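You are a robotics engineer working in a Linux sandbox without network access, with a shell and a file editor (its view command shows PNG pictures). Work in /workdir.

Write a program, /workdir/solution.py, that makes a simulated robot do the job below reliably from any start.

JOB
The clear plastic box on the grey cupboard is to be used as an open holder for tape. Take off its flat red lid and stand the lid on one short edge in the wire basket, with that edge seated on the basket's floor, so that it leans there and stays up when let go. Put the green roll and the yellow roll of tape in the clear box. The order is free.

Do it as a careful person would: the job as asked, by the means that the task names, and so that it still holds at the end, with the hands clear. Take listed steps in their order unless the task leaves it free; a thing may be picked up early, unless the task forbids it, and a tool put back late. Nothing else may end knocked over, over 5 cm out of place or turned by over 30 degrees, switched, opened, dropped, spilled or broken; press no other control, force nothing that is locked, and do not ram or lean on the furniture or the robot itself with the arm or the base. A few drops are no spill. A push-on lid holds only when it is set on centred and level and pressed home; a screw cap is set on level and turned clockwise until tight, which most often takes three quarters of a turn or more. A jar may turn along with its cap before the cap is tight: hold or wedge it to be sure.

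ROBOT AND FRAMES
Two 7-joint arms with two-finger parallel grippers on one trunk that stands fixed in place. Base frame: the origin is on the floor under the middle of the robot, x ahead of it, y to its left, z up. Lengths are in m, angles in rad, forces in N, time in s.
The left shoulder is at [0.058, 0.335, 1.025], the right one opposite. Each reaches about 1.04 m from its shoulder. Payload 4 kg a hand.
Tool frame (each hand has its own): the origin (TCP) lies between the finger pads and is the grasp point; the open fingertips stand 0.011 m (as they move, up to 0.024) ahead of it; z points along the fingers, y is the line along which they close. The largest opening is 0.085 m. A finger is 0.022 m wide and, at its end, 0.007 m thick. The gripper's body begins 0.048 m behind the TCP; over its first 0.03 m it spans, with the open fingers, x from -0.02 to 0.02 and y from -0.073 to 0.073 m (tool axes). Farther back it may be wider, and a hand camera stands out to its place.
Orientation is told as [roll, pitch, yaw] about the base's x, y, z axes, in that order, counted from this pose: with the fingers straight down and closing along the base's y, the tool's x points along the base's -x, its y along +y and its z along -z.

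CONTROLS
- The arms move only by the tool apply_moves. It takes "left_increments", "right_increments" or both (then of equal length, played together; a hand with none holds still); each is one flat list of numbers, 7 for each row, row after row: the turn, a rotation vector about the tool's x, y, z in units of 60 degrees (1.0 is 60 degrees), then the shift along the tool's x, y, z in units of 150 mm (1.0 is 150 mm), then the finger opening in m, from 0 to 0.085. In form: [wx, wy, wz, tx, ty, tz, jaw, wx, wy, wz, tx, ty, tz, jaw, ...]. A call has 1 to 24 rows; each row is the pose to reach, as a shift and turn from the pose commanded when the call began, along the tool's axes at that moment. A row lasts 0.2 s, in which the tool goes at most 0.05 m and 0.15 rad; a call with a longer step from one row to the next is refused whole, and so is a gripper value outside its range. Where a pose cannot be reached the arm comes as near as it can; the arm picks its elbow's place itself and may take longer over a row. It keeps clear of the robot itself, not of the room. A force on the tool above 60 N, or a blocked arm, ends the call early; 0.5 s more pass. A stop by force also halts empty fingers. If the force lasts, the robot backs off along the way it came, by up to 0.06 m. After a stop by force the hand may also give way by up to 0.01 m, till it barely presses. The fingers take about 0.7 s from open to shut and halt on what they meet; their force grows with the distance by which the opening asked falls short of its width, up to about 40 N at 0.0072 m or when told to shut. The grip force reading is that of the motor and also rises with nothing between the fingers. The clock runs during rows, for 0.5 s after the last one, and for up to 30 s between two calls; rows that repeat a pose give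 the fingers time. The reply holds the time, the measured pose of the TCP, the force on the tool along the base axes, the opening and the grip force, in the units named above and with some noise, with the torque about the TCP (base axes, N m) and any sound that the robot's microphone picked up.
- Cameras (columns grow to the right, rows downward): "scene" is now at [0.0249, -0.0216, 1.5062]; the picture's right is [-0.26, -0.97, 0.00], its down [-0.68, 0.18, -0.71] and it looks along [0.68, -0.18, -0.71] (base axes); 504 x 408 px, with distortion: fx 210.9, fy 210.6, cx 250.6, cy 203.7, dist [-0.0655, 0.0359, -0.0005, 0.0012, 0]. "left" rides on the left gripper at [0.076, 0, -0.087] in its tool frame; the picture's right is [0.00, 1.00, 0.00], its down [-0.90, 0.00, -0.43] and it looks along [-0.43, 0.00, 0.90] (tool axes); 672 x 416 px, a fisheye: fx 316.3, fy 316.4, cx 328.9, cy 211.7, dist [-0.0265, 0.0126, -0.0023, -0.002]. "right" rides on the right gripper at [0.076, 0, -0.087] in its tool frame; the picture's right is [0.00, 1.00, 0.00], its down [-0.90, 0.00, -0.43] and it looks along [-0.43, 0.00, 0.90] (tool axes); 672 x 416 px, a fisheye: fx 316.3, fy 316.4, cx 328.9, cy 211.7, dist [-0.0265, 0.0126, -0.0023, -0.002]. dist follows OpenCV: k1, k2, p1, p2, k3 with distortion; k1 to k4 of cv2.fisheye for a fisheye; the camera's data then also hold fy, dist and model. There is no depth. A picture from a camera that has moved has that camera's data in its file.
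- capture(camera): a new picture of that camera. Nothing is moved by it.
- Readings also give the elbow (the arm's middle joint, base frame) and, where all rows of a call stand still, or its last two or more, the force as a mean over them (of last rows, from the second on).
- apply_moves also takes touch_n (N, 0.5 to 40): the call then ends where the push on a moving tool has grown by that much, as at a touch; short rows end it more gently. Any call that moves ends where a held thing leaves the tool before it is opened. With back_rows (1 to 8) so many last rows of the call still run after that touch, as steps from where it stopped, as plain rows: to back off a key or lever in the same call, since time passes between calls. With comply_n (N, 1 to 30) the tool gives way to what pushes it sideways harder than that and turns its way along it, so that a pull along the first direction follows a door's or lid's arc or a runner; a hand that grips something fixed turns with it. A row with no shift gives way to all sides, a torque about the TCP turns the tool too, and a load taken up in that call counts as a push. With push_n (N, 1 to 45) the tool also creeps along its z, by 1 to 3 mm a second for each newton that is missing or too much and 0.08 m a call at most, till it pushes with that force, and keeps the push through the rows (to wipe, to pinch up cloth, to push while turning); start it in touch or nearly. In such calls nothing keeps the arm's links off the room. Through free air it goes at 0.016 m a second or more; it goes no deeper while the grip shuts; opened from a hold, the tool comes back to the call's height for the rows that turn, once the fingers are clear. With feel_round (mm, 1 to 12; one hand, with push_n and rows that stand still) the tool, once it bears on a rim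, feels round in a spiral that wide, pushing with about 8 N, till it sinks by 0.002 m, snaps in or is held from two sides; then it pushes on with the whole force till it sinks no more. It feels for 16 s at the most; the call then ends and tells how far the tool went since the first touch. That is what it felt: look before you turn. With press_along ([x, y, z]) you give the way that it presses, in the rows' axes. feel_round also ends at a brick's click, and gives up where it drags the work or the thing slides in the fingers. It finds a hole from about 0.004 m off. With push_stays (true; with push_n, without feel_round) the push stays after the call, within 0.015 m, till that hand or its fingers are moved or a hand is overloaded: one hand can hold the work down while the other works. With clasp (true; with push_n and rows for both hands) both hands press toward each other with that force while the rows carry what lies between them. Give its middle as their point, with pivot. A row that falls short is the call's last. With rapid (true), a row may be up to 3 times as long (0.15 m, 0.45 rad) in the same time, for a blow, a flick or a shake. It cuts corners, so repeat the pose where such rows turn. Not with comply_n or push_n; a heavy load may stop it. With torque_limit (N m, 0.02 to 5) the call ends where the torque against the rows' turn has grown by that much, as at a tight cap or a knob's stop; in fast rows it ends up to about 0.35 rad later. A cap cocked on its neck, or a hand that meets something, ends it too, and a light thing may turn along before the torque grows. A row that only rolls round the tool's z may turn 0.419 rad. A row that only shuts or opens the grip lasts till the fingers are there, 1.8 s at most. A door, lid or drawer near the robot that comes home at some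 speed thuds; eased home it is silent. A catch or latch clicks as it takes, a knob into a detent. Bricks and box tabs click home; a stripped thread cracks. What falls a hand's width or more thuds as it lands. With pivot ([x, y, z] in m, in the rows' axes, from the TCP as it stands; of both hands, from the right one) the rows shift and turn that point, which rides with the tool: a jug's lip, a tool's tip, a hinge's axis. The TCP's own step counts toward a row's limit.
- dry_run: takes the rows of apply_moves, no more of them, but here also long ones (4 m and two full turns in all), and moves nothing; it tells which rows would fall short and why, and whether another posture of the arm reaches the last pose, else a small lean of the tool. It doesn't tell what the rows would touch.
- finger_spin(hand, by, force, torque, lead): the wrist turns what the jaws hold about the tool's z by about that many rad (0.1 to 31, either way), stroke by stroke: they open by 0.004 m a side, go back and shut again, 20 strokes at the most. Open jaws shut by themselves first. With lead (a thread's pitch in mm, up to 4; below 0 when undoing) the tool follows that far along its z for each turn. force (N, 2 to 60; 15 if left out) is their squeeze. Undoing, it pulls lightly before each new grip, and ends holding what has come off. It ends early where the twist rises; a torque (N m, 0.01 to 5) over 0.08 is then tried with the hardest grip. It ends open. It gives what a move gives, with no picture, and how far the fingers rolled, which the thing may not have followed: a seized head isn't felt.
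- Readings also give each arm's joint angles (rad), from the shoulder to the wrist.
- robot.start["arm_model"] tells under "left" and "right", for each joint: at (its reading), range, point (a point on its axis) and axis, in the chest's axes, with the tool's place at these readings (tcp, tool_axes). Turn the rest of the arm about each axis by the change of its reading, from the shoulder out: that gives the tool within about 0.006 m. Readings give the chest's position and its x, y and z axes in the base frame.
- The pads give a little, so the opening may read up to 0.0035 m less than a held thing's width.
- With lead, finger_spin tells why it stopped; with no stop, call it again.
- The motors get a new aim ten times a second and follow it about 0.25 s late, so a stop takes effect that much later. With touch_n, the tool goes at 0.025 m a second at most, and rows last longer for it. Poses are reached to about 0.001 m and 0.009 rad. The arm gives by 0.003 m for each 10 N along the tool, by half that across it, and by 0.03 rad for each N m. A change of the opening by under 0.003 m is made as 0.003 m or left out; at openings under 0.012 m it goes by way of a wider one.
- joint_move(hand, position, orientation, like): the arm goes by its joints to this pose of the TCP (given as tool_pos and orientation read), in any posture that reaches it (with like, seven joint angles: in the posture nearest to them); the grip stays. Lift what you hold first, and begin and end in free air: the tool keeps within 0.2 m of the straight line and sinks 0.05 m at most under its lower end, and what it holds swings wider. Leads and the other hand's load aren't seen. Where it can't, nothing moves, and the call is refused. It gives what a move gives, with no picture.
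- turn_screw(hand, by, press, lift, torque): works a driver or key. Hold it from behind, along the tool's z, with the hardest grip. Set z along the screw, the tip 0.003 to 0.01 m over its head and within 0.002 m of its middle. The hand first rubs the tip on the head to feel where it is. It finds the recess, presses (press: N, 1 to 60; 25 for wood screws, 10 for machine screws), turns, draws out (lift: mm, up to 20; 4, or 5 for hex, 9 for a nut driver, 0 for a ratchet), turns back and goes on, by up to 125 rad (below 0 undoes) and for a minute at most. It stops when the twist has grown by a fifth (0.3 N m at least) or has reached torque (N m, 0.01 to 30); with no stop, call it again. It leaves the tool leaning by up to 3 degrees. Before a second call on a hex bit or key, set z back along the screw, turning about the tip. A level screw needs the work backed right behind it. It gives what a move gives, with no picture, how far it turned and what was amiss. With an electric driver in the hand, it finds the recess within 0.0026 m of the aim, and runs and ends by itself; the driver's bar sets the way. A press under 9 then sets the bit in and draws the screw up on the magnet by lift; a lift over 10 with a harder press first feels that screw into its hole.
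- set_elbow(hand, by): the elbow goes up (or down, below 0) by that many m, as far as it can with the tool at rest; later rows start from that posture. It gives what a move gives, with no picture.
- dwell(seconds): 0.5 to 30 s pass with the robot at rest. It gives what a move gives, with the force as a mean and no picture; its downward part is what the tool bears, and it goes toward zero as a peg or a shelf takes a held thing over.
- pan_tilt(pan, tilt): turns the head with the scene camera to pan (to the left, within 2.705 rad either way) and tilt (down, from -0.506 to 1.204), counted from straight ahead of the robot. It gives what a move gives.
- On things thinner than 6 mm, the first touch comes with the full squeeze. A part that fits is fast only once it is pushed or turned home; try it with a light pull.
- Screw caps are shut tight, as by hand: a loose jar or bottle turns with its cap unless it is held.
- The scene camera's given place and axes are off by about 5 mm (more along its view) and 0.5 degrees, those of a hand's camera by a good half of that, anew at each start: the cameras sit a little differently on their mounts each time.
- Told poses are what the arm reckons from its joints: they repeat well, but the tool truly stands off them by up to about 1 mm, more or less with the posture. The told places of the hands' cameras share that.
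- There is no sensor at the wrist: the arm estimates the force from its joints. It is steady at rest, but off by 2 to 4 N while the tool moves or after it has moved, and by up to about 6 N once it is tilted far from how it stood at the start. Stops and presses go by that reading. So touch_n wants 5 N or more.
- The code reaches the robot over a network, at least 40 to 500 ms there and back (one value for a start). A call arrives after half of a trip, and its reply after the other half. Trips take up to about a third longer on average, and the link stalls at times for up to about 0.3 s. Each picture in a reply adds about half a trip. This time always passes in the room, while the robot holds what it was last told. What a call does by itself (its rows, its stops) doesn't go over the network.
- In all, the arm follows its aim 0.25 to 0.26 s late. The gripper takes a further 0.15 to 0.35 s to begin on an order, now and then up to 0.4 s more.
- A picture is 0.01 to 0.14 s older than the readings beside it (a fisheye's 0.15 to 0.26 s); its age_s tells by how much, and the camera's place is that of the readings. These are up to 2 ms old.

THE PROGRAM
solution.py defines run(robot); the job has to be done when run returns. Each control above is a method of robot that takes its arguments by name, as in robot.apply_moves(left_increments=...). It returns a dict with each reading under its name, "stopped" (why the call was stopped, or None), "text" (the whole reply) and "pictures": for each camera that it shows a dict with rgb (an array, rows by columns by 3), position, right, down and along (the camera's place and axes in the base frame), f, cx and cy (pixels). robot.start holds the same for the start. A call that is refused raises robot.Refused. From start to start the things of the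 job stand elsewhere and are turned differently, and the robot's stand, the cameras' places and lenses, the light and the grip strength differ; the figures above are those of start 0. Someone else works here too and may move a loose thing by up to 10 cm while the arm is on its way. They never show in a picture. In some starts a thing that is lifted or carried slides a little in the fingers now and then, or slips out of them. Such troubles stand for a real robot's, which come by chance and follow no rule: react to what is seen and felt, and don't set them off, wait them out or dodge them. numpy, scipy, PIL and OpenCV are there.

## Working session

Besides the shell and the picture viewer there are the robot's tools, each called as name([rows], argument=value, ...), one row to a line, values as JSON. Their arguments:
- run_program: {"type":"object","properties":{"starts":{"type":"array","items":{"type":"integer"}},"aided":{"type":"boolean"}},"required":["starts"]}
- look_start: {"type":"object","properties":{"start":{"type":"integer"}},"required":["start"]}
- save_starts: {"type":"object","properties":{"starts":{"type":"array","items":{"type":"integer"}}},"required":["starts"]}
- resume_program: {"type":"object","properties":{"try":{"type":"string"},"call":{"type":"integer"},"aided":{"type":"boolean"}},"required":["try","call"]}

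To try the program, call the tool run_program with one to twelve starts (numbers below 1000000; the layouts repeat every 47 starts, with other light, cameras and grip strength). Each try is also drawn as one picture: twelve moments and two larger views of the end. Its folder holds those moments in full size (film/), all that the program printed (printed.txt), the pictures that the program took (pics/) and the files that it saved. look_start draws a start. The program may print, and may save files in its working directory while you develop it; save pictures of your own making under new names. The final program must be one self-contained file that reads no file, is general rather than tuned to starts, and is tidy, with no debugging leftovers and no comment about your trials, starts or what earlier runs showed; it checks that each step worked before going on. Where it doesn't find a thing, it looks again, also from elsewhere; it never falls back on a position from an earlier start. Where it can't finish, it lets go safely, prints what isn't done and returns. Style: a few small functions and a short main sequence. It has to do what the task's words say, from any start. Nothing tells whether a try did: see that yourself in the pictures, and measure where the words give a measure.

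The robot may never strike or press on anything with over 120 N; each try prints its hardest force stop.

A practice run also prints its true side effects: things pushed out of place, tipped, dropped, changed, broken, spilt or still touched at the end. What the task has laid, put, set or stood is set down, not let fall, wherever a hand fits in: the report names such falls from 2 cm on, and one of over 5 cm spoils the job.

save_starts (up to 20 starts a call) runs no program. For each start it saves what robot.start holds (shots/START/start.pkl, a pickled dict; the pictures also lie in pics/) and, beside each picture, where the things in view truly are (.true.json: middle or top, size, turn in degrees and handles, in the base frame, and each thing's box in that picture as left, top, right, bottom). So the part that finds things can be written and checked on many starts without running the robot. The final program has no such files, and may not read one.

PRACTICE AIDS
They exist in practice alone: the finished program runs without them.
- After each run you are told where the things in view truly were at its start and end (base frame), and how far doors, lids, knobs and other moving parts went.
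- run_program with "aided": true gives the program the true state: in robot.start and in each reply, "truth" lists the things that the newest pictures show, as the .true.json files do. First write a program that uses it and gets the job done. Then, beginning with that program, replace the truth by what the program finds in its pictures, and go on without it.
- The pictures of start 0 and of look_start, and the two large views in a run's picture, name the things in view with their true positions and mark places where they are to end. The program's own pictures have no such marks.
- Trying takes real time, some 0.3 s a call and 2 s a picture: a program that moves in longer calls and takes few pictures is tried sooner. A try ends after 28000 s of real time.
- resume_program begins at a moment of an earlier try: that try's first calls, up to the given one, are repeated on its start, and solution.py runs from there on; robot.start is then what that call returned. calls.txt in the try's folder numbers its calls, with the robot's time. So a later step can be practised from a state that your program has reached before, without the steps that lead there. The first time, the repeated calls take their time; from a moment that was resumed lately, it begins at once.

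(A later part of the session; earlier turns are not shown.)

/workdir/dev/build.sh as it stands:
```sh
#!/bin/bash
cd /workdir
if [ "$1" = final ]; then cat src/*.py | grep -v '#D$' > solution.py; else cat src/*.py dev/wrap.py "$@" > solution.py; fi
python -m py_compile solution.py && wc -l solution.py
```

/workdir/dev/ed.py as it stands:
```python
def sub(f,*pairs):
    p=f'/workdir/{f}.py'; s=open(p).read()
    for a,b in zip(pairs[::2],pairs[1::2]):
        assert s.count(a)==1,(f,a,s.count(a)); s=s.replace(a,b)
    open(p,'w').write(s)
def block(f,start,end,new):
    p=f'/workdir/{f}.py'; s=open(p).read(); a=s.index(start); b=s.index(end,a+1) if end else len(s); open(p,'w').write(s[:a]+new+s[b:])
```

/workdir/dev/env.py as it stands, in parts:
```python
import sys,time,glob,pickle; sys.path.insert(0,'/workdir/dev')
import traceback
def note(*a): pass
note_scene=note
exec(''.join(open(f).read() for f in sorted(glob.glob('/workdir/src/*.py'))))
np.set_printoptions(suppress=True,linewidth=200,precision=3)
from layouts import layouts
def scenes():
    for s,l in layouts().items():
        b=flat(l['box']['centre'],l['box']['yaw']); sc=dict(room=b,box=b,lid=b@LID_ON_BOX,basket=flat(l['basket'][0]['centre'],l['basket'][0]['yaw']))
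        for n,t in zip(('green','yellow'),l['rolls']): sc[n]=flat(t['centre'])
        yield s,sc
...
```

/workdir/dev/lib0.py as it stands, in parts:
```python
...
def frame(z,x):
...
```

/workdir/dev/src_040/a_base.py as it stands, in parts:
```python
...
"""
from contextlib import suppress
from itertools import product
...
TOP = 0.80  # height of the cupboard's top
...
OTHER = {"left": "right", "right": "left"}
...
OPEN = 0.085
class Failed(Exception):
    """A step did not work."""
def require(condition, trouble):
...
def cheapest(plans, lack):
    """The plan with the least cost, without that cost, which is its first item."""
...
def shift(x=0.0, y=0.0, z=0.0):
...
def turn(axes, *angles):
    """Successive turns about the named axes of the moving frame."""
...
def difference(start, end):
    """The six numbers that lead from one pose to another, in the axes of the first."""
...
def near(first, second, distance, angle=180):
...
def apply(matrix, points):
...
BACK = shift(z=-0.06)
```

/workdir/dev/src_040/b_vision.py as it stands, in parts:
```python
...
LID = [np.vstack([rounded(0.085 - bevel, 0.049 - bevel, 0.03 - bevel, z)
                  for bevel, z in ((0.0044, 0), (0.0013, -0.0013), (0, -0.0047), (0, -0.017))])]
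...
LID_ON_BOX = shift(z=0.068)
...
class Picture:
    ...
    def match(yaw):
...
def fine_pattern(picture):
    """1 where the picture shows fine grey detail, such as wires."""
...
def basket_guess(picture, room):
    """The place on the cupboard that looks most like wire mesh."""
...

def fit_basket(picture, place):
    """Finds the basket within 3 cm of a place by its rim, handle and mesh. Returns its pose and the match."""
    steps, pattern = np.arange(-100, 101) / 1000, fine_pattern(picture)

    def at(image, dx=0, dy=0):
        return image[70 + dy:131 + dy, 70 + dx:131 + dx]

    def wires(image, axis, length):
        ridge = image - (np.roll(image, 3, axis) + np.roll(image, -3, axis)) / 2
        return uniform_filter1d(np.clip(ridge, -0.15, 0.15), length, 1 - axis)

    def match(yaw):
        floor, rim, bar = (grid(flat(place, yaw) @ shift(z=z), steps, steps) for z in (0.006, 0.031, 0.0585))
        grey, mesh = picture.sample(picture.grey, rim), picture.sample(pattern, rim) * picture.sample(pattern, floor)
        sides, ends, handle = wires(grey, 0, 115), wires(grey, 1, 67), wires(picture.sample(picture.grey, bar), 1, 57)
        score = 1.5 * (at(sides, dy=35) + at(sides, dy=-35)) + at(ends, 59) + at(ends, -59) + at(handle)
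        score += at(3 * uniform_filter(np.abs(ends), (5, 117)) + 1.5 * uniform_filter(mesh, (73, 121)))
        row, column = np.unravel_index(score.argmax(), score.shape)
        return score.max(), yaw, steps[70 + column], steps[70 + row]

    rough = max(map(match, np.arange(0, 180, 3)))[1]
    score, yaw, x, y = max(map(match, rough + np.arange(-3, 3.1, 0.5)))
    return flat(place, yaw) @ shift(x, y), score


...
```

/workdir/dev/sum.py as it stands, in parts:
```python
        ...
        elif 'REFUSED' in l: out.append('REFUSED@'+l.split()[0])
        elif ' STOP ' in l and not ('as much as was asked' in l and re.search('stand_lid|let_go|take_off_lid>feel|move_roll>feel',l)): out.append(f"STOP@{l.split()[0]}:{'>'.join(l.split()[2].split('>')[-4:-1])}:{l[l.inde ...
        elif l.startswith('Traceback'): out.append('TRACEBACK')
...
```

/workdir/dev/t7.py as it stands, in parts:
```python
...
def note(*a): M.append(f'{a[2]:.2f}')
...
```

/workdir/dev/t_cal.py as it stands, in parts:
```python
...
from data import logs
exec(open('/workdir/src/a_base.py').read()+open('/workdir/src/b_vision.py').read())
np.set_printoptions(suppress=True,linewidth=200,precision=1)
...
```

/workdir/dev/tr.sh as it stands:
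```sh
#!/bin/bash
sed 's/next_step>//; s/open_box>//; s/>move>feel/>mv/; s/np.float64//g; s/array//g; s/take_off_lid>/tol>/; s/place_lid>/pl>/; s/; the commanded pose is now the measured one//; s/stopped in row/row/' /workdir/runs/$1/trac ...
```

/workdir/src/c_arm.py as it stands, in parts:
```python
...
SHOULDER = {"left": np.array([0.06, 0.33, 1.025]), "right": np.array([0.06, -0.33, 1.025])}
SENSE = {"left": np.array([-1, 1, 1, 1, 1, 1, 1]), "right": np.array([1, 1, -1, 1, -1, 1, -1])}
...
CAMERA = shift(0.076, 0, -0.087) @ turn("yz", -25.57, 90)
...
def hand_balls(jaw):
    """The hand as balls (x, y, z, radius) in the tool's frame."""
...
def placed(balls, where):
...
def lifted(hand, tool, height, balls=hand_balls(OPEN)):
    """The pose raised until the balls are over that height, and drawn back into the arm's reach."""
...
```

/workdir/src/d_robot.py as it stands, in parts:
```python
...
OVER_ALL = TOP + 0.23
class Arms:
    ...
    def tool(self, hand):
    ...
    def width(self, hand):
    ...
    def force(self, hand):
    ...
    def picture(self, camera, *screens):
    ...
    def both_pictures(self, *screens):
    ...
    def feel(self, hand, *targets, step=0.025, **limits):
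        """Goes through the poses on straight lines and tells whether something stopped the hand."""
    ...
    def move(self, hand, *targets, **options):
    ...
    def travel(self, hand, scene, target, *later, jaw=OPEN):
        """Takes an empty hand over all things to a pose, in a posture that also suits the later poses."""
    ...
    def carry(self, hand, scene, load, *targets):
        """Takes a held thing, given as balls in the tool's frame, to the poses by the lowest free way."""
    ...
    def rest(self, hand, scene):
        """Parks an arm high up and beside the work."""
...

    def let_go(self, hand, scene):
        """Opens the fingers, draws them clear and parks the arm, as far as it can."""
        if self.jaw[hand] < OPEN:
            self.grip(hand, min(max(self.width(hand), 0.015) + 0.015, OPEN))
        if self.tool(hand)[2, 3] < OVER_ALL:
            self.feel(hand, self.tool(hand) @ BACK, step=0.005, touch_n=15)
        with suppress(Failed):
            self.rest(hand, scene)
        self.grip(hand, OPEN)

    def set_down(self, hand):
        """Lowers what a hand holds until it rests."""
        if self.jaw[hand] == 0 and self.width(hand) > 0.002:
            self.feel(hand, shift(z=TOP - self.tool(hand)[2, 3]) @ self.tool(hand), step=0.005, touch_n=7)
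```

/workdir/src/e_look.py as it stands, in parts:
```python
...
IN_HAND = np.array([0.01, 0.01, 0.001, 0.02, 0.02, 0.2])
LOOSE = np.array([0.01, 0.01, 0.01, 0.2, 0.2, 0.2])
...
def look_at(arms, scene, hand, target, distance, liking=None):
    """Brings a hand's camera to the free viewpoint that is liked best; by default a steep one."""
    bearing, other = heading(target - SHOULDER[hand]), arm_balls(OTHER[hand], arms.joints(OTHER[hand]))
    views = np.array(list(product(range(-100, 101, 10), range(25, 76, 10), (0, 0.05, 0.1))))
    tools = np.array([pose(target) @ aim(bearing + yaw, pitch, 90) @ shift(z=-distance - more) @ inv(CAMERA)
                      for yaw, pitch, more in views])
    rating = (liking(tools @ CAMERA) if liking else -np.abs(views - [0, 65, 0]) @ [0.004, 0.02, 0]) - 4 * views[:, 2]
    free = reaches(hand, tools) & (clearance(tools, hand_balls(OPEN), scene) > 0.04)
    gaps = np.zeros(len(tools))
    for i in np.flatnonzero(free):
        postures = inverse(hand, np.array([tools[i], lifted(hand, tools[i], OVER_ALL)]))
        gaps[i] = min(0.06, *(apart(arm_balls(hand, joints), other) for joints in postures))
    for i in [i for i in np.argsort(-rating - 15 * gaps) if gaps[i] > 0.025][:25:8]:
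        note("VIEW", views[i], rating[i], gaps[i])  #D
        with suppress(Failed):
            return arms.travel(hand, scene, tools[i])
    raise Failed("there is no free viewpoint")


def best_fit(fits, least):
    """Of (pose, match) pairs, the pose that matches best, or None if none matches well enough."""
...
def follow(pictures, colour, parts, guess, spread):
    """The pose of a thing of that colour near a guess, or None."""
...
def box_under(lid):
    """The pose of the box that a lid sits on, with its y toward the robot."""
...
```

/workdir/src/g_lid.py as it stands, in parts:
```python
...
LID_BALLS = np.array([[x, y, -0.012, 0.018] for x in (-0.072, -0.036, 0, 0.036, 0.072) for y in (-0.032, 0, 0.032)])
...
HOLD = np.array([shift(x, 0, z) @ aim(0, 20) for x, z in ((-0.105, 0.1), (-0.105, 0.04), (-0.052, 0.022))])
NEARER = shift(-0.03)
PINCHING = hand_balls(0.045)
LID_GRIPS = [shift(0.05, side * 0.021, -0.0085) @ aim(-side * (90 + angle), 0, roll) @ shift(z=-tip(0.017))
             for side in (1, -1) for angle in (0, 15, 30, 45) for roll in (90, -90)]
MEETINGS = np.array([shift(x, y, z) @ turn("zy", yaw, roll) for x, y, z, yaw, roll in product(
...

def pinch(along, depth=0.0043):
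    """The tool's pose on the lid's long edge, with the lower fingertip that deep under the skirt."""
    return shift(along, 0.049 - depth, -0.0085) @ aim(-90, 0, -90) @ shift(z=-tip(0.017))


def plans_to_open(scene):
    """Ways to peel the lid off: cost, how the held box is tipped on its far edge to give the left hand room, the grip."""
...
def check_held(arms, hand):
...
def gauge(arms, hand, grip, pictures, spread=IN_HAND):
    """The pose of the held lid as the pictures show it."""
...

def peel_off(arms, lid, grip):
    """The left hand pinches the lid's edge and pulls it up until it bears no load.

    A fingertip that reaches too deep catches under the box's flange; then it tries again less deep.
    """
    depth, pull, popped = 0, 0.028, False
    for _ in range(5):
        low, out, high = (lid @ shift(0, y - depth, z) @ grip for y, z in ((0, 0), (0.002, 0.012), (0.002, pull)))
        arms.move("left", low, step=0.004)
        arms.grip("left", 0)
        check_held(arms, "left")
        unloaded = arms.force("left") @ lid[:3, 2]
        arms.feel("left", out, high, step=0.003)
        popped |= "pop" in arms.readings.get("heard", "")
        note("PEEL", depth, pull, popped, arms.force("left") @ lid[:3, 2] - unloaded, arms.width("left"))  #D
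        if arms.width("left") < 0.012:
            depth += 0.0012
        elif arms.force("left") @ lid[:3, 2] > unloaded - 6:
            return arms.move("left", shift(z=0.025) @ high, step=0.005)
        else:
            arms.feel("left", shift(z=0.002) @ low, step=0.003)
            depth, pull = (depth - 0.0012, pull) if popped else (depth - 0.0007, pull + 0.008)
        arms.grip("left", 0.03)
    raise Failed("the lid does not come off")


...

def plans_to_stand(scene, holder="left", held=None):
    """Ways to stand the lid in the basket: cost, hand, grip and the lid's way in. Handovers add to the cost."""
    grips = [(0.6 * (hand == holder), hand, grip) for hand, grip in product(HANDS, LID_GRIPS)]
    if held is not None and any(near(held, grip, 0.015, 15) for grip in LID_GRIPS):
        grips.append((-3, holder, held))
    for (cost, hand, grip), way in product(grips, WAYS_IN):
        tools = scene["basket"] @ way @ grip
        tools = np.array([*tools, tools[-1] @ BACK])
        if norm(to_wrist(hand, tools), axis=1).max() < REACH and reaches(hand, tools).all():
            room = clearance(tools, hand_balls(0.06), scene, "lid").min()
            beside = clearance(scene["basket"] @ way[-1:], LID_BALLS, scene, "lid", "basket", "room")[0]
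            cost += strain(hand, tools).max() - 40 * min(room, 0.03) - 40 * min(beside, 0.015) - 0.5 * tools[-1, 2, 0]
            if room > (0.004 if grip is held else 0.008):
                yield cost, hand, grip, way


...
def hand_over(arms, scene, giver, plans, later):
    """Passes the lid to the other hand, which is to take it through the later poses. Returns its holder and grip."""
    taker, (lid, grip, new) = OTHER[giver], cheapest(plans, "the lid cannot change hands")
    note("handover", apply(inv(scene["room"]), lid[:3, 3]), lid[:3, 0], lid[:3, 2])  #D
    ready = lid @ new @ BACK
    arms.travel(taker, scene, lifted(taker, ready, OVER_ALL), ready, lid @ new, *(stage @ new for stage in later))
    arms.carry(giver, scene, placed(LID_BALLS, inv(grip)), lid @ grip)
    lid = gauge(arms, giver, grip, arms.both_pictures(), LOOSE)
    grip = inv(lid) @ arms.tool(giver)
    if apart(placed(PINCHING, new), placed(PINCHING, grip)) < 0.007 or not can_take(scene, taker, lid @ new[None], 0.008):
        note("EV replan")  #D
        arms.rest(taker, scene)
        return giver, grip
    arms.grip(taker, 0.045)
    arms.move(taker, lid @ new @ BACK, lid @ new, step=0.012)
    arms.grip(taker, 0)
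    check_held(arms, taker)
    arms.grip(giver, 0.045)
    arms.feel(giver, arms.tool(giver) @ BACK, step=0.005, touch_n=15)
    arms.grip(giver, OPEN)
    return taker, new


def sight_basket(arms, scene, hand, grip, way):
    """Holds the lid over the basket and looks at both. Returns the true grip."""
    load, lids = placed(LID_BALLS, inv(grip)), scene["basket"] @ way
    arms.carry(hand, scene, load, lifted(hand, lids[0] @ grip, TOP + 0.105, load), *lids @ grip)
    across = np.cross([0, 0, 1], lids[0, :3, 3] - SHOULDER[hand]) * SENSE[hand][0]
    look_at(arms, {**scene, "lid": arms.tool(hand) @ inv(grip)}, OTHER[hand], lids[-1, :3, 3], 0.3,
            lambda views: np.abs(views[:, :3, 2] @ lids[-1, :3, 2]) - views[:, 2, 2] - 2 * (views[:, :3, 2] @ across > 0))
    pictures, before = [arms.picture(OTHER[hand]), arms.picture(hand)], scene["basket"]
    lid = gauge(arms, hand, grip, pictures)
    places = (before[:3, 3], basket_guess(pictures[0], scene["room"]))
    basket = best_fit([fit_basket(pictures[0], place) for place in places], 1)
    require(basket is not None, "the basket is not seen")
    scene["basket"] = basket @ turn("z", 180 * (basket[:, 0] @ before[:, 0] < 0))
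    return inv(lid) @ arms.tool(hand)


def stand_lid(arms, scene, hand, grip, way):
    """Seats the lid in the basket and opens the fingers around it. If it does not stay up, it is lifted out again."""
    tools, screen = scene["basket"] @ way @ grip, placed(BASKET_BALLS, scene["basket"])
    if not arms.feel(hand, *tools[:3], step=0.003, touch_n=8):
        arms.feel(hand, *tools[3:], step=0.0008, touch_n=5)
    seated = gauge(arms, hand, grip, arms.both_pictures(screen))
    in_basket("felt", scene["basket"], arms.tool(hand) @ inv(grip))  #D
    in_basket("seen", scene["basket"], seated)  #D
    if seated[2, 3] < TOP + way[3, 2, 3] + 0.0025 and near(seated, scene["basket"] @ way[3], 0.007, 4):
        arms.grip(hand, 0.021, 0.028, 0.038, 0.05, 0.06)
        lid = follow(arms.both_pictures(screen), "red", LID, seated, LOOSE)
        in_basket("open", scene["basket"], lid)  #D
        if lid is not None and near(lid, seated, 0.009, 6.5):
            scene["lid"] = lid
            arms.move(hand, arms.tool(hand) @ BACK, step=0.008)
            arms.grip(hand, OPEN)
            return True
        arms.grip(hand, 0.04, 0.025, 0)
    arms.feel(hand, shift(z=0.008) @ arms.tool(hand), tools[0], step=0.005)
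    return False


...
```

View /workdir/m.png

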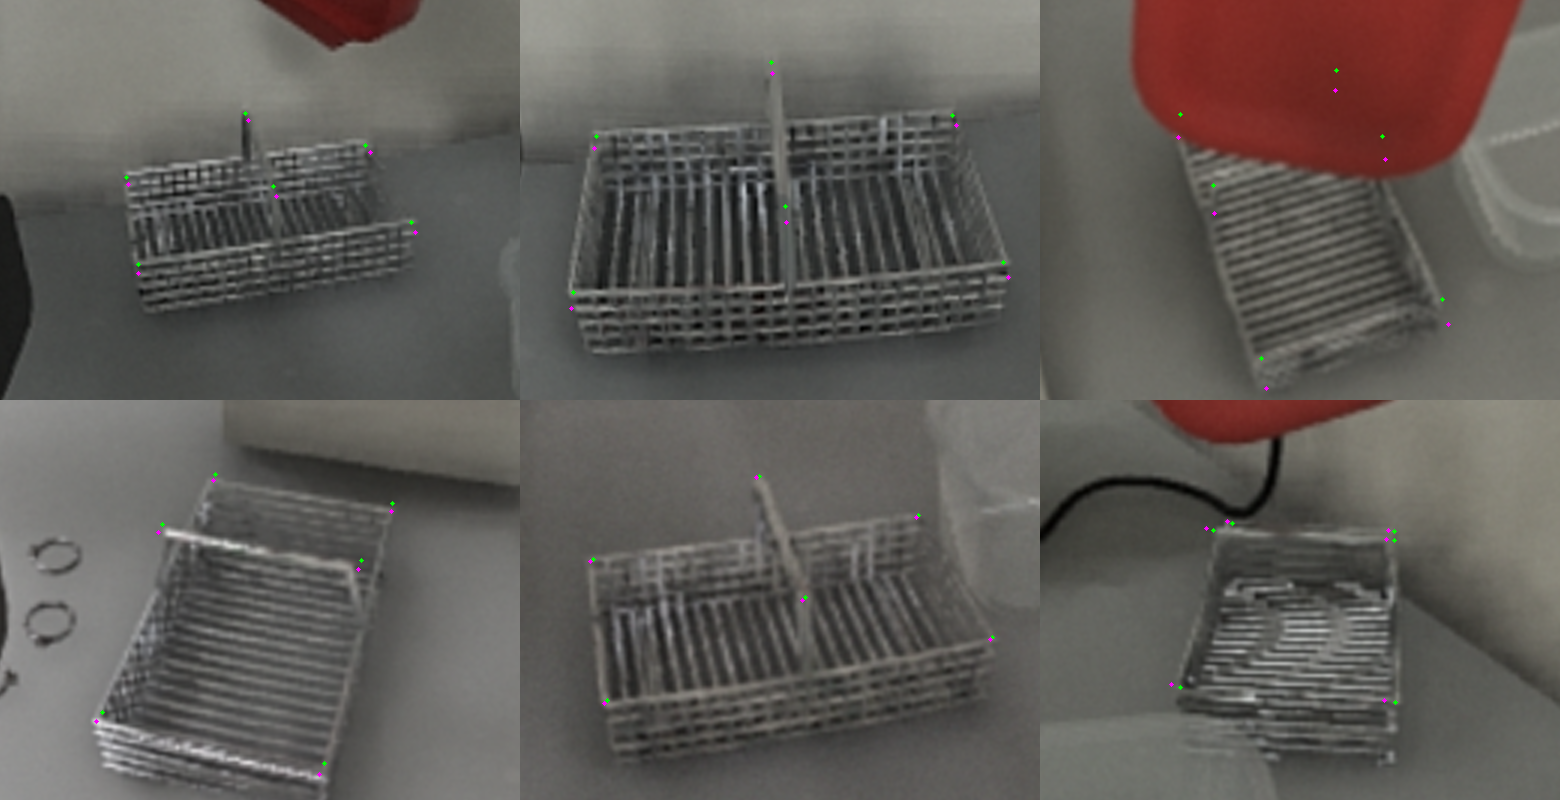

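```bash
cd /workdir && cat > /tmp/e.py <<'EOF'
exec(open('/workdir/dev/ed.py').read())
sub('src/b_vision','''def fit_basket(picture, place):
    """Finds the basket within 3 cm of a place by its rim, handle and mesh. Returns its pose and the match."""
    steps, pattern = np.arange(-100, 101) / 1000, fine_pattern(picture)
''','''def fit_basket(picture, place, trust=0.0):
    """Finds the basket within 3 cm of a place by its rim, handle and mesh. Returns its pose and the match.

    Its wires look much alike; trust adds to the match of poses right at that place.
    """
    steps, pattern = np.arange(-100, 101) / 1000, fine_pattern(picture)
    bonus = trust * np.exp(-(np.hypot(*np.meshgrid(steps, steps)) / 0.006) ** 2)
''','''1.5 * uniform_filter(mesh, (73, 121)))''','''1.5 * uniform_filter(mesh, (73, 121)) + bonus)''')
block('src/g_lid','def sight_basket','def stand_lid','''def sight_basket(arms, scene, hand, grip, way):
    """Holds the lid over the basket while the other hand looks at both. Returns the true grip."""
    def liking(view):
        """The view should face the lid, be steep, and pass clear of lid and hand on its way to the basket."""
        balls, ray = placed(np.vstack([load, PINCHING]), arms.tool(hand)), apply(before, [0, 0, 0.03]) - view[:3, 3]
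        clear = (norm(np.cross(balls[:, :3] - view[:3, 3], ray / norm(ray)), axis=1) - balls[:, 3]).min()
        return abs(view[:3, 2] @ lids[-1, :3, 2]) - view[2, 2] + 30 * min(clear, 0.04) - 2 * (ray @ across > 0)

    before, load, lids = scene["basket"], placed(LID_BALLS, inv(grip)), scene["basket"] @ way
    across = np.cross([0, 0, 1], lids[0, :3, 3] - SHOULDER[hand]) * SENSE[hand][0]
    arms.carry(hand, scene, load, lifted(hand, lids[0] @ grip, TOP + 0.105, load), *lids @ grip)
    look_at(arms, {**scene, "lid": arms.tool(hand) @ inv(grip)}, OTHER[hand], lids[-1, :3, 3], 0.3, liking)
    pictures = [arms.picture(OTHER[hand]), arms.picture(hand)]
    lid, guess = gauge(arms, hand, grip, pictures), basket_guess(pictures[0], scene["room"])
    basket = best_fit([fit_basket(pictures[0], before[:3, 3], 0.35), fit_basket(pictures[0], guess)], 1.4)
    require(basket is not None, "the basket is not seen")
    scene["basket"] = basket @ turn("z", 180 * (basket[:, 0] @ before[:, 0] < 0))
    return inv(lid) @ arms.tool(hand)


''')
sub('src/e_look','''    rating = (liking(tools @ CAMERA) if liking else -np.abs(views - [0, 65, 0]) @ [0.004, 0.02, 0]) - 4 * views[:, 2]
''','''    rating = [liking(tool @ CAMERA) for tool in tools] if liking else -np.abs(views - [0, 65, 0]) @ [0.004, 0.02, 0]
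''','np.argsort(-rating - 15 * gaps)','np.argsort(4 * views[:, 2] - rating - 15 * gaps)')
sub('src/g_lid','''    arms.travel(taker, scene, lifted(taker, ready, OVER_ALL), ready, lid @ new, *(stage @ new for stage in later))
    arms.carry(giver, scene, placed(LID_BALLS, inv(grip)), lid @ grip)
''','''    way = [lifted(taker, ready, OVER_ALL), ready, lid @ new, *(stage @ new for stage in later)]
    with suppress(Failed):
        arms.travel(taker, scene, *way)
    arms.carry(giver, scene, placed(LID_BALLS, inv(grip)), lid @ grip)
    if not near(arms.tool(taker), way[0], 0.01):
        arms.travel(taker, {**scene, "lid": lid}, *way)
''')
block('src/g_lid','def peel_off','def plans_to_stand','''def touch_box(arms, lid, grip):
    """Touches the held box's wall with the lower fingertip. Returns the lid's pose, set right by what was felt."""
    in_hand = inv(arms.tool("right")) @ lid
    arms.move("left", lid @ grip, step=0.004)
    require(arms.feel("left", lid @ grip @ shift(z=0.025), step=0.0012, touch_n=6), "the box is not felt")
    ahead = difference(arms.tool("right") @ in_hand @ grip, arms.tool("left"))[2]
    note("EV", "touch%.1f" % (1e3 * ahead), "F%.0f" % (arms.force("left") @ lid[:3, 1]), (difference(lid, arms.tool("right") @ in_hand)[:3] * 1e3).round(1))  #D
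    return lid @ shift(y=0.0066 - ahead)


def peel_off(arms, lid, grip):
    """The left hand pinches the lid's edge and pulls it up until it bears no load.

    A fingertip that reaches too deep catches under the box's flange; then it tries again less deep.
    """
    depth, pull, popped = 0, 0.028, False
    for _ in range(5):
        low, out, high = (lid @ shift(0, y - depth, z) @ grip for y, z in ((0, 0), (0.002, 0.012), (0.002, pull)))
        arms.move("left", low, step=0.004)
        arms.grip("left", 0)
        check_held(arms, "left")
        unloaded = arms.force("left") @ lid[:3, 2]
        arms.feel("left", out, high, step=0.003)
        popped |= "pop" in arms.readings.get("heard", "")
        note("PEEL", depth, pull, popped, arms.force("left") @ lid[:3, 2] - unloaded, arms.width("left"))  #D
        if arms.width("left") < 0.012:
            depth += 0.0012
        elif arms.force("left") @ lid[:3, 2] > unloaded - 6:
            return arms.move("left", shift(z=0.025) @ high, step=0.005)
        else:
            arms.feel("left", low, step=0.003)
            depth, pull = (depth - 0.0012, pull) if popped else (depth - 0.0007, pull + 0.008)
        arms.grip("left", 0.03)
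    raise Failed("the lid does not come off")


@contextmanager
def box_tipped(arms, box, tipped, place):
    """The right hand holds the box tipped meanwhile and then sets it down at that place, or back if that failed."""
    arms.move("right", *box @ HOLD[1:], step=0.005, touch_n=15)
    try:
        require(0.07 < arms.grip("right", 0) < 0.083, "the fingers missed the box")
        arms.move("right", box @ tipped @ HOLD[2], step=0.004)
        yield
    except Failed:
        place = box
        arms.draw_back("left")
        raise
    finally:
        arms.feel("right", shift(z=0.003) @ place @ HOLD[2], step=0.004)
        arms.feel("right", place @ HOLD[2], step=0.002, touch_n=8)
        arms.grip("right", OPEN)
        arms.move("right", *place @ HOLD[1::-1], step=0.012)


def take_off_lid(arms, scene, place):
    """The right hand holds the box while the left one peels the lid off. Returns that hand and its grip."""
    tipped, grip = cheapest(plans_to_open(scene), "the box is out of reach")
    arms.travel("right", scene, *scene["box"] @ HOLD)
    lid = follow(arms.both_pictures(), "red", LID, scene["box"] @ LID_ON_BOX, IN_HAND)
    require(lid is not None and near(box_under(lid), scene["box"], 0.008, 4), "the box is no longer there")
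    box = box_under(lid)
    lid, place = box @ tipped @ LID_ON_BOX, place @ inv(scene["box"]) @ box
    with box_tipped(arms, box, tipped, place):
        arms.travel("left", scene, lid @ grip @ shift(z=-0.03), lid @ grip, jaw=0.03)
        seen = follow(arms.both_pictures(), "red", LID, lid, IN_HAND)
        require(seen is not None and near(seen, lid, 0.008, 5), "the box slipped")
        note("open", tipped[2, 1], grip[0, 3], "off", difference(lid, seen) * [1e3, 1e3, 1e3, 57.3, 57.3, 57.3])  #D
        peel_off(arms, touch_box(arms, lid, grip), grip)
    scene["box"] = place
    del scene["lid"]
    return "left", inv(gauge(arms, "left", grip, arms.both_pictures(), LOOSE)) @ arms.tool("left")


''')
sub('src/a_base','from contextlib import suppress','from contextlib import contextmanager, suppress')
block('src/d_robot','    def let_go','    def set_down','''    def draw_back(self, hand):
        """Opens the fingers a little and draws them clear of what lies between them."""
        if self.jaw[hand] < OPEN:
            self.grip(hand, min(max(self.width(hand), 0.015) + 0.015, OPEN))
        if self.tool(hand)[2, 3] < OVER_ALL:
            self.feel(hand, self.tool(hand) @ BACK, step=0.005, touch_n=15)

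    def let_go(self, hand, scene):
        """Frees a hand and parks its arm, as far as it can."""
        self.draw_back(hand)
        with suppress(Failed):
            self.rest(hand, scene)
        self.grip(hand, OPEN)

''')
EOF
python /tmp/e.py; cat > dev/x5.py <<'EOF'
def place_lid(*a): raise KeyError('end')
EOF
dev/build.sh dev/x5.py
```

```text
1330 solution.py
```

run_program(starts=[27,3,0,4,20], aided=true)

```text
start 27: the program ran to its end; ended at 254 s after 120 calls; force stops 0; side effects: none; picture: runs/043_start27/film.png
truly, at the start (base frame, m): store box middle [0.789, 0.114, 0.83], turned 51.0 degrees; lid middle [0.789, 0.114, 0.859], turned 51.0 degrees; wire basket middle [0.701, 0.223, 0.83], turned 119.0 degrees; insulating tape middle [0.77, 0.393, 0.809], turned -53.0 degrees; insulating tape middle [0.686, -0.07, 0.809], turned 34.0 degrees
truly, at the end (base frame, m): store box middle [0.797, 0.109, 0.83], turned 50.0 degrees; lid middle [0.797, 0.109, 0.859], turned 50.0 degrees; wire basket middle [0.701, 0.223, 0.83], turned 119.0 degrees; insulating tape middle [0.77, 0.393, 0.809], turned -53.0 degrees; insulating tape middle [0.546, 0.038, 0.809], turned -28.0 degrees
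truly, parts that move: cleaner timer dial turns from 0 (shut) to 150 (open) degrees: 0 at the start, 0 to 0 on the way, 0 at the end; cleaner lid turns from 0 (shut) to 105 (open) degrees: -0 at the start, -0 to -0 on the way, -0 at the end; cleaner start key slides from 0 (shut) to 2 (open) mm: -0 at the start, -0 to -0 on the way, -0 at the end; top drawer slides from 0 (shut) to 315 (open) mm: 0 at the start, 0 to 0 on the way, 0 at the end; right low cupboard door turns from 0 (shut) to 108 (open) degrees: 0 at the start, 0 to 0 on the way, 0 at the end
Trouble: the lid is not between the fingers
Trouble: the lid is not between the fingers
Not done: the lid is not standing in the basket; the green roll is not in the box; the yellow roll is not in the box

start 3: the program ran to its end; ended at 213 s after 92 calls; force stops 0; side effects: none; picture: runs/043_start3/film.png
truly, at the start (base frame, m): store box middle [0.826, -0.099, 0.83], turned 40.0 degrees; lid middle [0.826, -0.099, 0.859], turned 40.0 degrees; wire basket middle [1.002, -0.139, 0.83], turned -143.0 degrees; insulating tape middle [0.76, 0.023, 0.809], turned 29.0 degrees; insulating tape middle [0.514, -0.224, 0.809], turned 8.0 degrees
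truly, at the end (base frame, m): store box middle [0.834, -0.11, 0.83], turned 39.0 degrees; lid middle [0.834, -0.11, 0.859], turned 39.0 degrees; wire basket middle [1.002, -0.139, 0.83], turned -143.0 degrees; insulating tape middle [0.76, 0.023, 0.809], turned 29.0 degrees; insulating tape middle [0.514, -0.224, 0.809], turned 8.0 degrees
truly, parts that move: cleaner timer dial turns from 0 (shut) to 150 (open) degrees: 0 at the start, 0 to 0 on the way, 0 at the end; cleaner lid turns from 0 (shut) to 105 (open) degrees: -0 at the start, -0 to -0 on the way, -0 at the end; cleaner start key slides from 0 (shut) to 2 (open) mm: -0 at the start, -0 to -0 on the way, -0 at the end
Trouble: the lid is not between the fingers
Trouble: the lid is not between the fingers
Not done: the lid is not standing in the basket; the green roll is not in the box; the yellow roll is not in the box

start 0: the program ran to its end; ended at 203 s after 92 calls; force stops 0; side effects: none; picture: runs/043_start0/film.png
truly, at the start (base frame, m): store box middle [0.849, -0.03, 0.83], turned 45.0 degrees; lid middle [0.849, -0.03, 0.859], turned 45.0 degrees; wire basket middle [1.012, 0.067, 0.83], turned 124.0 degrees; insulating tape middle [0.673, 0.058, 0.809], turned -8.0 degrees; insulating tape middle [0.707, -0.272, 0.809], turned -174.0 degrees
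truly, at the end (base frame, m): store box middle [0.855, -0.035, 0.83], turned 44.0 degrees; lid middle [0.855, -0.035, 0.859], turned 44.0 degrees; wire basket middle [1.012, 0.067, 0.83], turned 124.0 degrees; insulating tape middle [0.673, 0.058, 0.809], turned -8.0 degrees; insulating tape middle [0.707, -0.272, 0.809], turned -174.0 degrees
truly, parts that move: cleaner timer dial turns from 0 (shut) to 150 (open) degrees: 0 at the start, 0 to 0 on the way, 0 at the end; cleaner lid turns from 0 (shut) to 105 (open) degrees: -0 at the start, -0 to -0 on the way, -0 at the end; cleaner start key slides from 0 (shut) to 2 (open) mm: -0 at the start, -0 to -0 on the way, -0 at the end
Trouble: the lid is not between the fingers
Trouble: the lid is not between the fingers
Not done: the lid is not standing in the basket; the green roll is not in the box; the yellow roll is not in the box

start 4: the program ran to its end; ended at 217 s after 93 calls; force stops 0; side effects: none; picture: runs/043_start4/film.png
truly, at the start (base frame, m): store box middle [0.835, 0.049, 0.83], turned 48.0 degrees; lid middle [0.835, 0.049, 0.859], turned 48.0 degrees; wire basket middle [0.91, 0.183, 0.83], turned -132.0 degrees; insulating tape middle [0.756, 0.138, 0.809], turned 37.0 degrees; insulating tape middle [0.624, 0.089, 0.809], turned -94.0 degrees
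truly, at the end (base frame, m): store box middle [0.843, 0.043, 0.83], turned 47.0 degrees; lid middle [0.843, 0.043, 0.859], turned 47.0 degrees; wire basket middle [0.91, 0.183, 0.83], turned -132.0 degrees; insulating tape middle [0.756, 0.138, 0.809], turned 37.0 degrees; insulating tape middle [0.624, 0.089, 0.809], turned -94.0 degrees
truly, parts that move: cleaner timer dial turns from 0 (shut) to 150 (open) degrees: 0 at the start, 0 to 0 on the way, 0 at the end; cleaner lid turns from 0 (shut) to 105 (open) degrees: -0 at the start, -0 to -0 on the way, -0 at the end; right low cupboard door turns from 0 (shut) to 108 (open) degrees: 0 at the start, 0 to 0 on the way, 0 at the end; cleaner start key slides from 0 (shut) to 2 (open) mm: -0 at the start, -0 to -0 on the way, -0 at the end
Trouble: the lid is not between the fingers
Trouble: the lid is not between the fingers
Not done: the lid is not standing in the basket; the green roll is not in the box; the yellow roll is not in the box

start 20: the program ran to its end; ended at 224 s after 94 calls; force stops 0; side effects: none; picture: runs/043_start20/film.png
truly, at the start (base frame, m): store box middle [0.825, -0.137, 0.83], turned 38.0 degrees; lid middle [0.825, -0.137, 0.859], turned 38.0 degrees; wire basket middle [0.754, -0.003, 0.83], turned -44.0 degrees; insulating tape middle [0.673, -0.067, 0.809], turned -31.0 degrees; insulating tape middle [0.593, -0.113, 0.809], turned -123.0 degrees
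truly, at the end (base frame, m): store box middle [0.829, -0.142, 0.83], turned 38.0 degrees; lid middle [0.829, -0.142, 0.859], turned 38.0 degrees; wire basket middle [0.754, -0.003, 0.83], turned -44.0 degrees; insulating tape middle [0.673, -0.067, 0.809], turned -31.0 degrees; insulating tape middle [0.593, -0.113, 0.809], turned -123.0 degrees
truly, parts that move: cleaner timer dial turns from 0 (shut) to 150 (open) degrees: 0 at the start, 0 to 0 on the way, 0 at the end; cleaner lid turns from 0 (shut) to 105 (open) degrees: -0 at the start, -0 to -0 on the way, -0 at the end; cleaner start key slides from 0 (shut) to 2 (open) mm: -0 at the start, -0 to -0 on the way, -0 at the end; right low cupboard door turns from 0 (shut) to 108 (open) degrees: 0 at the start, 0 to 0 on the way, 0 at the end
Trouble: the lid is not between the fingers
Trouble: the lid is not between the fingers
Not done: the lid is not standing in the basket; the green roll is not in the box; the yellow roll is not in the box
```

```bash
cd /workdir && python dev/sum.py 043 | sed 's/STOP@[^ ]*touch_box:the force on the tool change//g' | cut -c1-300; python dev/t9.py 043; dev/tr.sh 043_start0 400 | grep -B22 -m1 'draw_back' | grep -v 'fit f\|picture'
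```

```text
043_start0  touch7.7 F-0 [-0.7 -4.6  1.2] !!the lid is not between the fingers  touch7.7 F-1 [-0.6 -4.8  0.2] !!the lid is not between the fingers
043_start3  touch5.9 F5 [-1.1 -8.2  1.5] !!the lid is not between the fingers  touch5.6 F2 [-0.5 -5.2  1.2] !!the lid is not between the fingers
043_start4  touch7.7 F1 [-0.7 -5.3  1.1] !!the lid is not between the fingers  touch8.2 F-1 [-0.4 -2.6  1. ] !!the lid is not between the fingers REFUSED@91
043_start20  touch5.2 F3 [-0.5 -2.8 -0. ] !!the lid is not between the fingers  touch6.2 F3 [-0.4 -3.9  1.4] !!the lid is not between the fingers
043_start27 y/r b0  touch4.5 F1 [-0.2 -4.4  1.1] !!the lid is not between the fingers  touch4.4 F3 [-0.6 -5.1  1.7] !!the lid is not between the fingers
/043_start0 
   nominal[-0.2  0.9 -0.1] y0.4 close[ 2.8  0.1 -2.3] y0.6 depth -0.2 z-0.6 
   nominal[-0.9  1.6 -0.2] y0.9 close[ 2.4  0.3 -1.7] y0.8 depth -0.9 z-0.8
043_start20 
   nominal[-0.4 -0.3 -0.8] y0.7 close[ 1.7 -1.  -0.7] y0.4 depth -0.0 z-1.3 
   nominal[-0.   0.4  0. ] y0.0 close[ 1.  -1.2 -1.1] y-0.2 depth 0.4 z-0.5
043_start27 
   nominal[ 0.  -1.2  0.6] y0.4 close[ 1.9 -3.1 -0. ] y-0.3 depth -0.5 z-0.2 
   nominal[-0.3 -2.   0.9] y0.7 close[ 1.4 -3.4  0.3] y0.4 depth -1.4 z-0.2
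/043_start3 
   nominal[-1.7 -1.   0.3] y-0.7 close[ 1.4 -2.2 -1.7] y-0.5 depth -3.4 z-1.1 
   nominal[-0.3 -0.1  0.1] y-0.4 close[ 1.6 -1.7 -2.3] y-0.2 depth -1.5 z-0.5
/043_start4 
   nominal[-0.4  1.2 -0.1] y0.0 close[ 1.6  0.  -1.6] y-0.2 depth -0.5 z-1.3 
   nominal[-0.5  2.3 -0.4] y0.3 close[ 2.4  0.3 -1.7] y0.1 depth 1.3 z-1.2
16 t38.6 tol>box_tipped>mv right p[0.7734,-0.1034,0.8397] F[-2.3,-3.8,1.0] w0.0853 g0.1
17 t41.6 tol>box_tipped>mv right p[0.8112,-0.0652,0.8214] F[-2.6,-3.9,0.7] w0.0853 g0.0
18 t43.5 tol>box_tipped>grip right p[0.8113,-0.0653,0.8227] F[-0.3,-3.1,3.2] w0.0776 g39.2
19 t45.1 tol>box_tipped>mv right p[0.8149,-0.0688,0.8295] F[-1.2,-2.5,2.6] w0.0776 g39.8
     = store box [0.854, -0.034, 0.837] y45.0 t12 [0.798, 0.876]
     = lid [0.858, -0.038, 0.866] y45.0 t12 [0.847, 0.884]
20 t45.9 tol>travel>rise>mv left p[0.7133,0.1244,1.0438] F[-0.1,-0.6,-1.5] w0.0853 g0.1
21 t50.1 tol>travel>swing left p[0.7709,0.0122,1.0951] F[-0.2,-1.6,-0.4] w0.0853 g0.0
22 t51.9 tol>travel>grip left p[0.7708,0.0123,1.0954] F[-0.1,-1.5,-0.4] w0.03 g0.1
23 t54.3 tol>travel>mv left p[0.7703,0.0123,0.8869] F[-0.4,0.0,0.4] w0.03 g0.0
# open 0.208 -0.025 off [ 2.9596 -0.8497 -2.1959  2.4608  0.0412  0.1613]
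28 t59.1 tol>touch_box>mv left p[0.7919,-0.0079,0.8807] F[-0.1,-1.0,1.4] w0.03 g0.1
29 t62.5 tol>touch_box>feel left p[0.7994,-0.0166,0.8778] F[-0.7,-1.4,2.0] w0.03 g0.1 STOP row 14 (left hand): the force on the tool changed by as much as was asked; the commanded pose now lies on the row's line, as far along as the tool go X{'stopped in row 14 (left hand)': "the force on the tool changed by as much as was asked; the commanded pose now lies on the row's line, as far along as the t
     = store box [0.857, -0.038, 0.837] y45.0 t12 [0.798, 0.876]
     = lid [0.861, -0.042, 0.866] y45.0 t12 [0.847, 0.884]
# EV touch7.7 F-0 [-0.7 -4.6  1.2]
30 t63.7 tol>peel_off>mv left p[0.7927,-0.0082,0.8806] F[0.7,-1.8,1.5] w0.03 g0.1
31 t65.3 tol>peel_off>grip left p[0.7926,-0.0083,0.8807] F[0.6,-1.8,1.5] w0.0 g32.3
32 t66.8 tol>box_tipped>draw_back>grip left p[0.7922,-0.0094,0.8806] F[0.7,-1.2,1.8] w0.03 g0.1
```

```bash
cd /workdir && cat > /tmp/e.py <<'EOF'
exec(open('/workdir/dev/ed.py').read())
block('src/g_lid','def touch_box','@contextmanager','''def touch_box(arms, lid, grip):
    """Touches the held box's wall with the lower fingertip. Returns the lid's felt pose in the right hand's frame."""
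    in_hand = inv(arms.tool("right")) @ lid
    arms.move("left", lid @ grip, step=0.004)
    require(arms.feel("left", lid @ grip @ shift(z=0.025), step=0.001, touch_n=6), "the box is not felt")
    ahead = difference(arms.tool("right") @ in_hand @ grip, arms.tool("left"))[2]
    note("EV", "touch%.1f" % (1e3 * ahead))  #D
    arms.move("left", lid @ grip, step=0.004)
    return in_hand @ shift(y=np.clip(OVERHANG - PINCH_DEPTH - ahead, -0.003, 0.003))


def peel_off(arms, in_hand, grip):
    """The left hand pinches the lid's edge and pulls it up until it bears no load.

    A fingertip that reaches too deep catches under the box's flange; then it tries again less deep.
    """
    depth, pull, popped = 0, 0.028, False
    for _ in range(5):
        lid = arms.tool("right") @ in_hand
        low, out, high = (lid @ shift(0, y - depth, z) @ grip for y, z in ((0, 0), (0.002, 0.012), (0.002, pull)))
        arms.move("left", low, step=0.004)
        arms.grip("left", 0)
        check_held(arms, "left")
        unloaded = arms.force("left") @ lid[:3, 2]
        arms.feel("left", out, high, step=0.003)
        popped |= "pop" in arms.readings.get("heard", "")
        note("PEEL", depth, pull, popped, arms.force("left") @ lid[:3, 2] - unloaded, arms.width("left"))  #D
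        if arms.width("left") < 0.012:
            depth += 0.0012
        elif arms.force("left") @ lid[:3, 2] > unloaded - 6:
            return arms.move("left", shift(z=0.025) @ high, step=0.005)
        else:
            arms.feel("left", low, step=0.003)
            depth, pull = (depth - 0.0012, pull) if popped else (depth - 0.0007, pull + 0.008)
        arms.grip("left", 0.03)
    raise Failed("the lid does not come off")


''')
sub('src/g_lid','def pinch(along, depth=0.0043):','def pinch(along):','0.049 - depth, -0.0085','0.049 - PINCH_DEPTH, -0.0085','fingertip that deep under','fingertip just under',
'PINCHING = hand_balls(0.045)\n','PINCHING = hand_balls(0.045)\nOVERHANG, PINCH_DEPTH = 0.0102, 0.0043  # from the lid\'s edge to the box\'s wall, and to the fingertips that peel it\n')
sub('dev/sum',"stand_lid|let_go|","stand_lid|let_go|touch_box|box_tipped>feel|set_down|")
EOF
python /tmp/e.py; dev/build.sh dev/x5.py
```

```text
1333 solution.py
```

run_program(starts=[27,3,0], aided=true)

```text
start 27: the program ran to its end; ended at 187 s after 97 calls; force stops 0; side effects: store box/cap is still touched; picture: runs/044_start27/film.png
truly, at the start (base frame, m): store box middle [0.789, 0.114, 0.83], turned 51.0 degrees; lid middle [0.789, 0.114, 0.859], turned 51.0 degrees; wire basket middle [0.701, 0.223, 0.83], turned 119.0 degrees; insulating tape middle [0.77, 0.393, 0.809], turned -53.0 degrees; insulating tape middle [0.686, -0.07, 0.809], turned 34.0 degrees
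truly, at the end (base frame, m): store box middle [0.791, 0.111, 0.83], turned 51.0 degrees; lid middle [0.813, 0.094, 0.92], turned 50.0 degrees; wire basket middle [0.701, 0.223, 0.83], turned 119.0 degrees; insulating tape middle [0.491, 0.032, 0.809], turned -7.0 degrees; buffed ring middle [0.76, 0.281, 0.801], turned 161.0 degrees; buffed ring middle [0.79, 0.3, 0.801], turned 61.0 degrees; ultrasonic cleaner plug middle [1.108, 0.178, 0.98], turned -129.0 degrees; ultrasonic cleaner cord middle [1.083, 0.228, 0.836]; cleaner lid middle [1.007, 0.388, 0.926], turned to -0.0 degrees (shut 0.0, open 105.0); ultrasonic cleaner middle [1.0, 0.393, 0.861], turned -129.0 degrees
truly, parts that move: cleaner timer dial turns from 0 (shut) to 150 (open) degrees: 0 at the start, 0 to 0 on the way, 0 at the end; cleaner lid turns from 0 (shut) to 105 (open) degrees: -0 at the start, -0 to -0 on the way, -0 at the end; top drawer slides from 0 (shut) to 315 (open) mm: 0 at the start, 0 to 0 on the way, 0 at the end; right low cupboard door turns from 0 (shut) to 108 (open) degrees: 0 at the start, 0 to 0 on the way, 0 at the end; cleaner start key slides from 0 (shut) to 2 (open) mm: -0 at the start, -0 to -0 on the way, -0 at the end
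Trouble: the right hand did not get there: stopped in row 7 (right hand): the held thing left the tool; the commanded pose is now the measured one
EXC KeyError('end')

start 3: the program ran to its end; ended at 83 s after 42 calls; force stops 0; side effects: store box/cap is still touched; picture: runs/044_start3/film.png
truly, at the start (base frame, m): store box middle [0.826, -0.099, 0.83], turned 40.0 degrees; lid middle [0.826, -0.099, 0.859], turned 40.0 degrees; wire basket middle [1.002, -0.139, 0.83], turned -143.0 degrees; insulating tape middle [0.76, 0.023, 0.809], turned 29.0 degrees; insulating tape middle [0.514, -0.224, 0.809], turned 8.0 degrees
truly, at the end (base frame, m): store box middle [0.806, -0.121, 0.83], turned 40.0 degrees; lid middle [0.84, -0.116, 0.92], turned 40.0 degrees; wire basket middle [1.002, -0.139, 0.83], turned -143.0 degrees; insulating tape middle [0.76, 0.023, 0.809], turned 29.0 degrees; insulating tape middle [0.514, -0.224, 0.809], turned 8.0 degrees; buffed ring middle [0.829, 0.071, 0.801], turned 150.0 degrees; buffed ring middle [0.861, 0.084, 0.801], turned 50.0 degrees; cleaner timer dial middle [1.001, 0.173, 0.862], turned to 0.0 degrees (shut 0.0, open 150.0); ultrasonic cleaner plug middle [1.151, -0.095, 0.98], turned -140.0 degrees; ultrasonic cleaner cord middle [1.136, -0.042, 0.836]; cleaner lid middle [1.091, 0.129, 0.926], turned to -0.0 degrees (shut 0.0, open 105.0); ultrasonic cleaner middle [1.085, 0.136, 0.861], turned -140.0 degrees
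truly, parts that move: cleaner timer dial turns from 0 (shut) to 150 (open) degrees: 0 at the start, 0 to 0 on the way, 0 at the end; cleaner lid turns from 0 (shut) to 105 (open) degrees: -0 at the start, -0 to -0 on the way, -0 at the end; cleaner start key slides from 0 (shut) to 2 (open) mm: -0 at the start, -0 to -0 on the way, -0 at the end
EXC KeyError('end')

start 0: the program ran to its end; ended at 84 s after 43 calls; force stops 0; side effects: store box/cap is still touched; picture: runs/044_start0/film.png
truly, at the start (base frame, m): store box middle [0.849, -0.03, 0.83], turned 45.0 degrees; lid middle [0.849, -0.03, 0.859], turned 45.0 degrees; wire basket middle [1.012, 0.067, 0.83], turned 124.0 degrees; insulating tape middle [0.673, 0.058, 0.809], turned -8.0 degrees; insulating tape middle [0.707, -0.272, 0.809], turned -174.0 degrees
truly, at the end (base frame, m): store box middle [0.833, -0.057, 0.83], turned 45.0 degrees; lid middle [0.868, -0.047, 0.916], turned 44.0 degrees; wire basket middle [1.012, 0.067, 0.83], turned 124.0 degrees; insulating tape middle [0.673, 0.058, 0.809], turned -8.0 degrees; insulating tape middle [0.707, -0.272, 0.809], turned -174.0 degrees; buffed ring middle [0.837, 0.14, 0.801], turned 155.0 degrees; buffed ring middle [0.869, 0.155, 0.801], turned 55.0 degrees; cleaner timer dial middle [1.0, 0.257, 0.862], turned to 0.0 degrees (shut 0.0, open 150.0); ultrasonic cleaner plug middle [1.173, 0.002, 0.98], turned -135.0 degrees; ultrasonic cleaner cord middle [1.153, 0.054, 0.836]; cleaner lid middle [1.094, 0.221, 0.926], turned to -0.0 degrees (shut 0.0, open 105.0); ultrasonic cleaner middle [1.088, 0.227, 0.861], turned -135.0 degrees
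truly, parts that move: cleaner timer dial turns from 0 (shut) to 150 (open) degrees: 0 at the start, 0 to 0 on the way, 0 at the end; cleaner lid turns from 0 (shut) to 105 (open) degrees: -0 at the start, -0 to -0 on the way, -0 at the end; cleaner start key slides from 0 (shut) to 2 (open) mm: -0 at the start, -0 to -0 on the way, -0 at the end
EXC KeyError('end')
```

```bash
cd /workdir && python dev/sum.py 044 | cut -c1-300; python dev/t9.py 044
```

```text
044_start0 touch7.9 PEEL(0,T,-3N,0.017) g3/3 TRACEBACK
044_start3 touch5.4 PEEL(0,T,-1N,0.017) g1/1 TRACEBACK
044_start27 y/r STOP@21:move_roll>carry>move:the held thing left the tool !!the right hand did not get there: stopped in row 7 (right hand): the held thing  y/l b0 touch4.5 PEEL(0,T,-2N,0.017) g3/1 TRACEBACK
/044_start0 
   nominal[-1.3  1.2 -0.2] y0.5 close[ 2.3  0.3 -1.4] y0.8 depth 4.4 z-0.1 →-2.74
044_start27 
   nominal[-0.2 -0.9  0.6] y0.4 close[ 1.4 -2.1 -0.2] y-0.1 depth 5.8 z0.4 →-1.58
/044_start3 
   nominal[-1.7 -1.   1.3] y-0.7 close[ 1.5 -2.2 -0.7] y-0.4 depth 4.3 z-0.8 →-0.99
```

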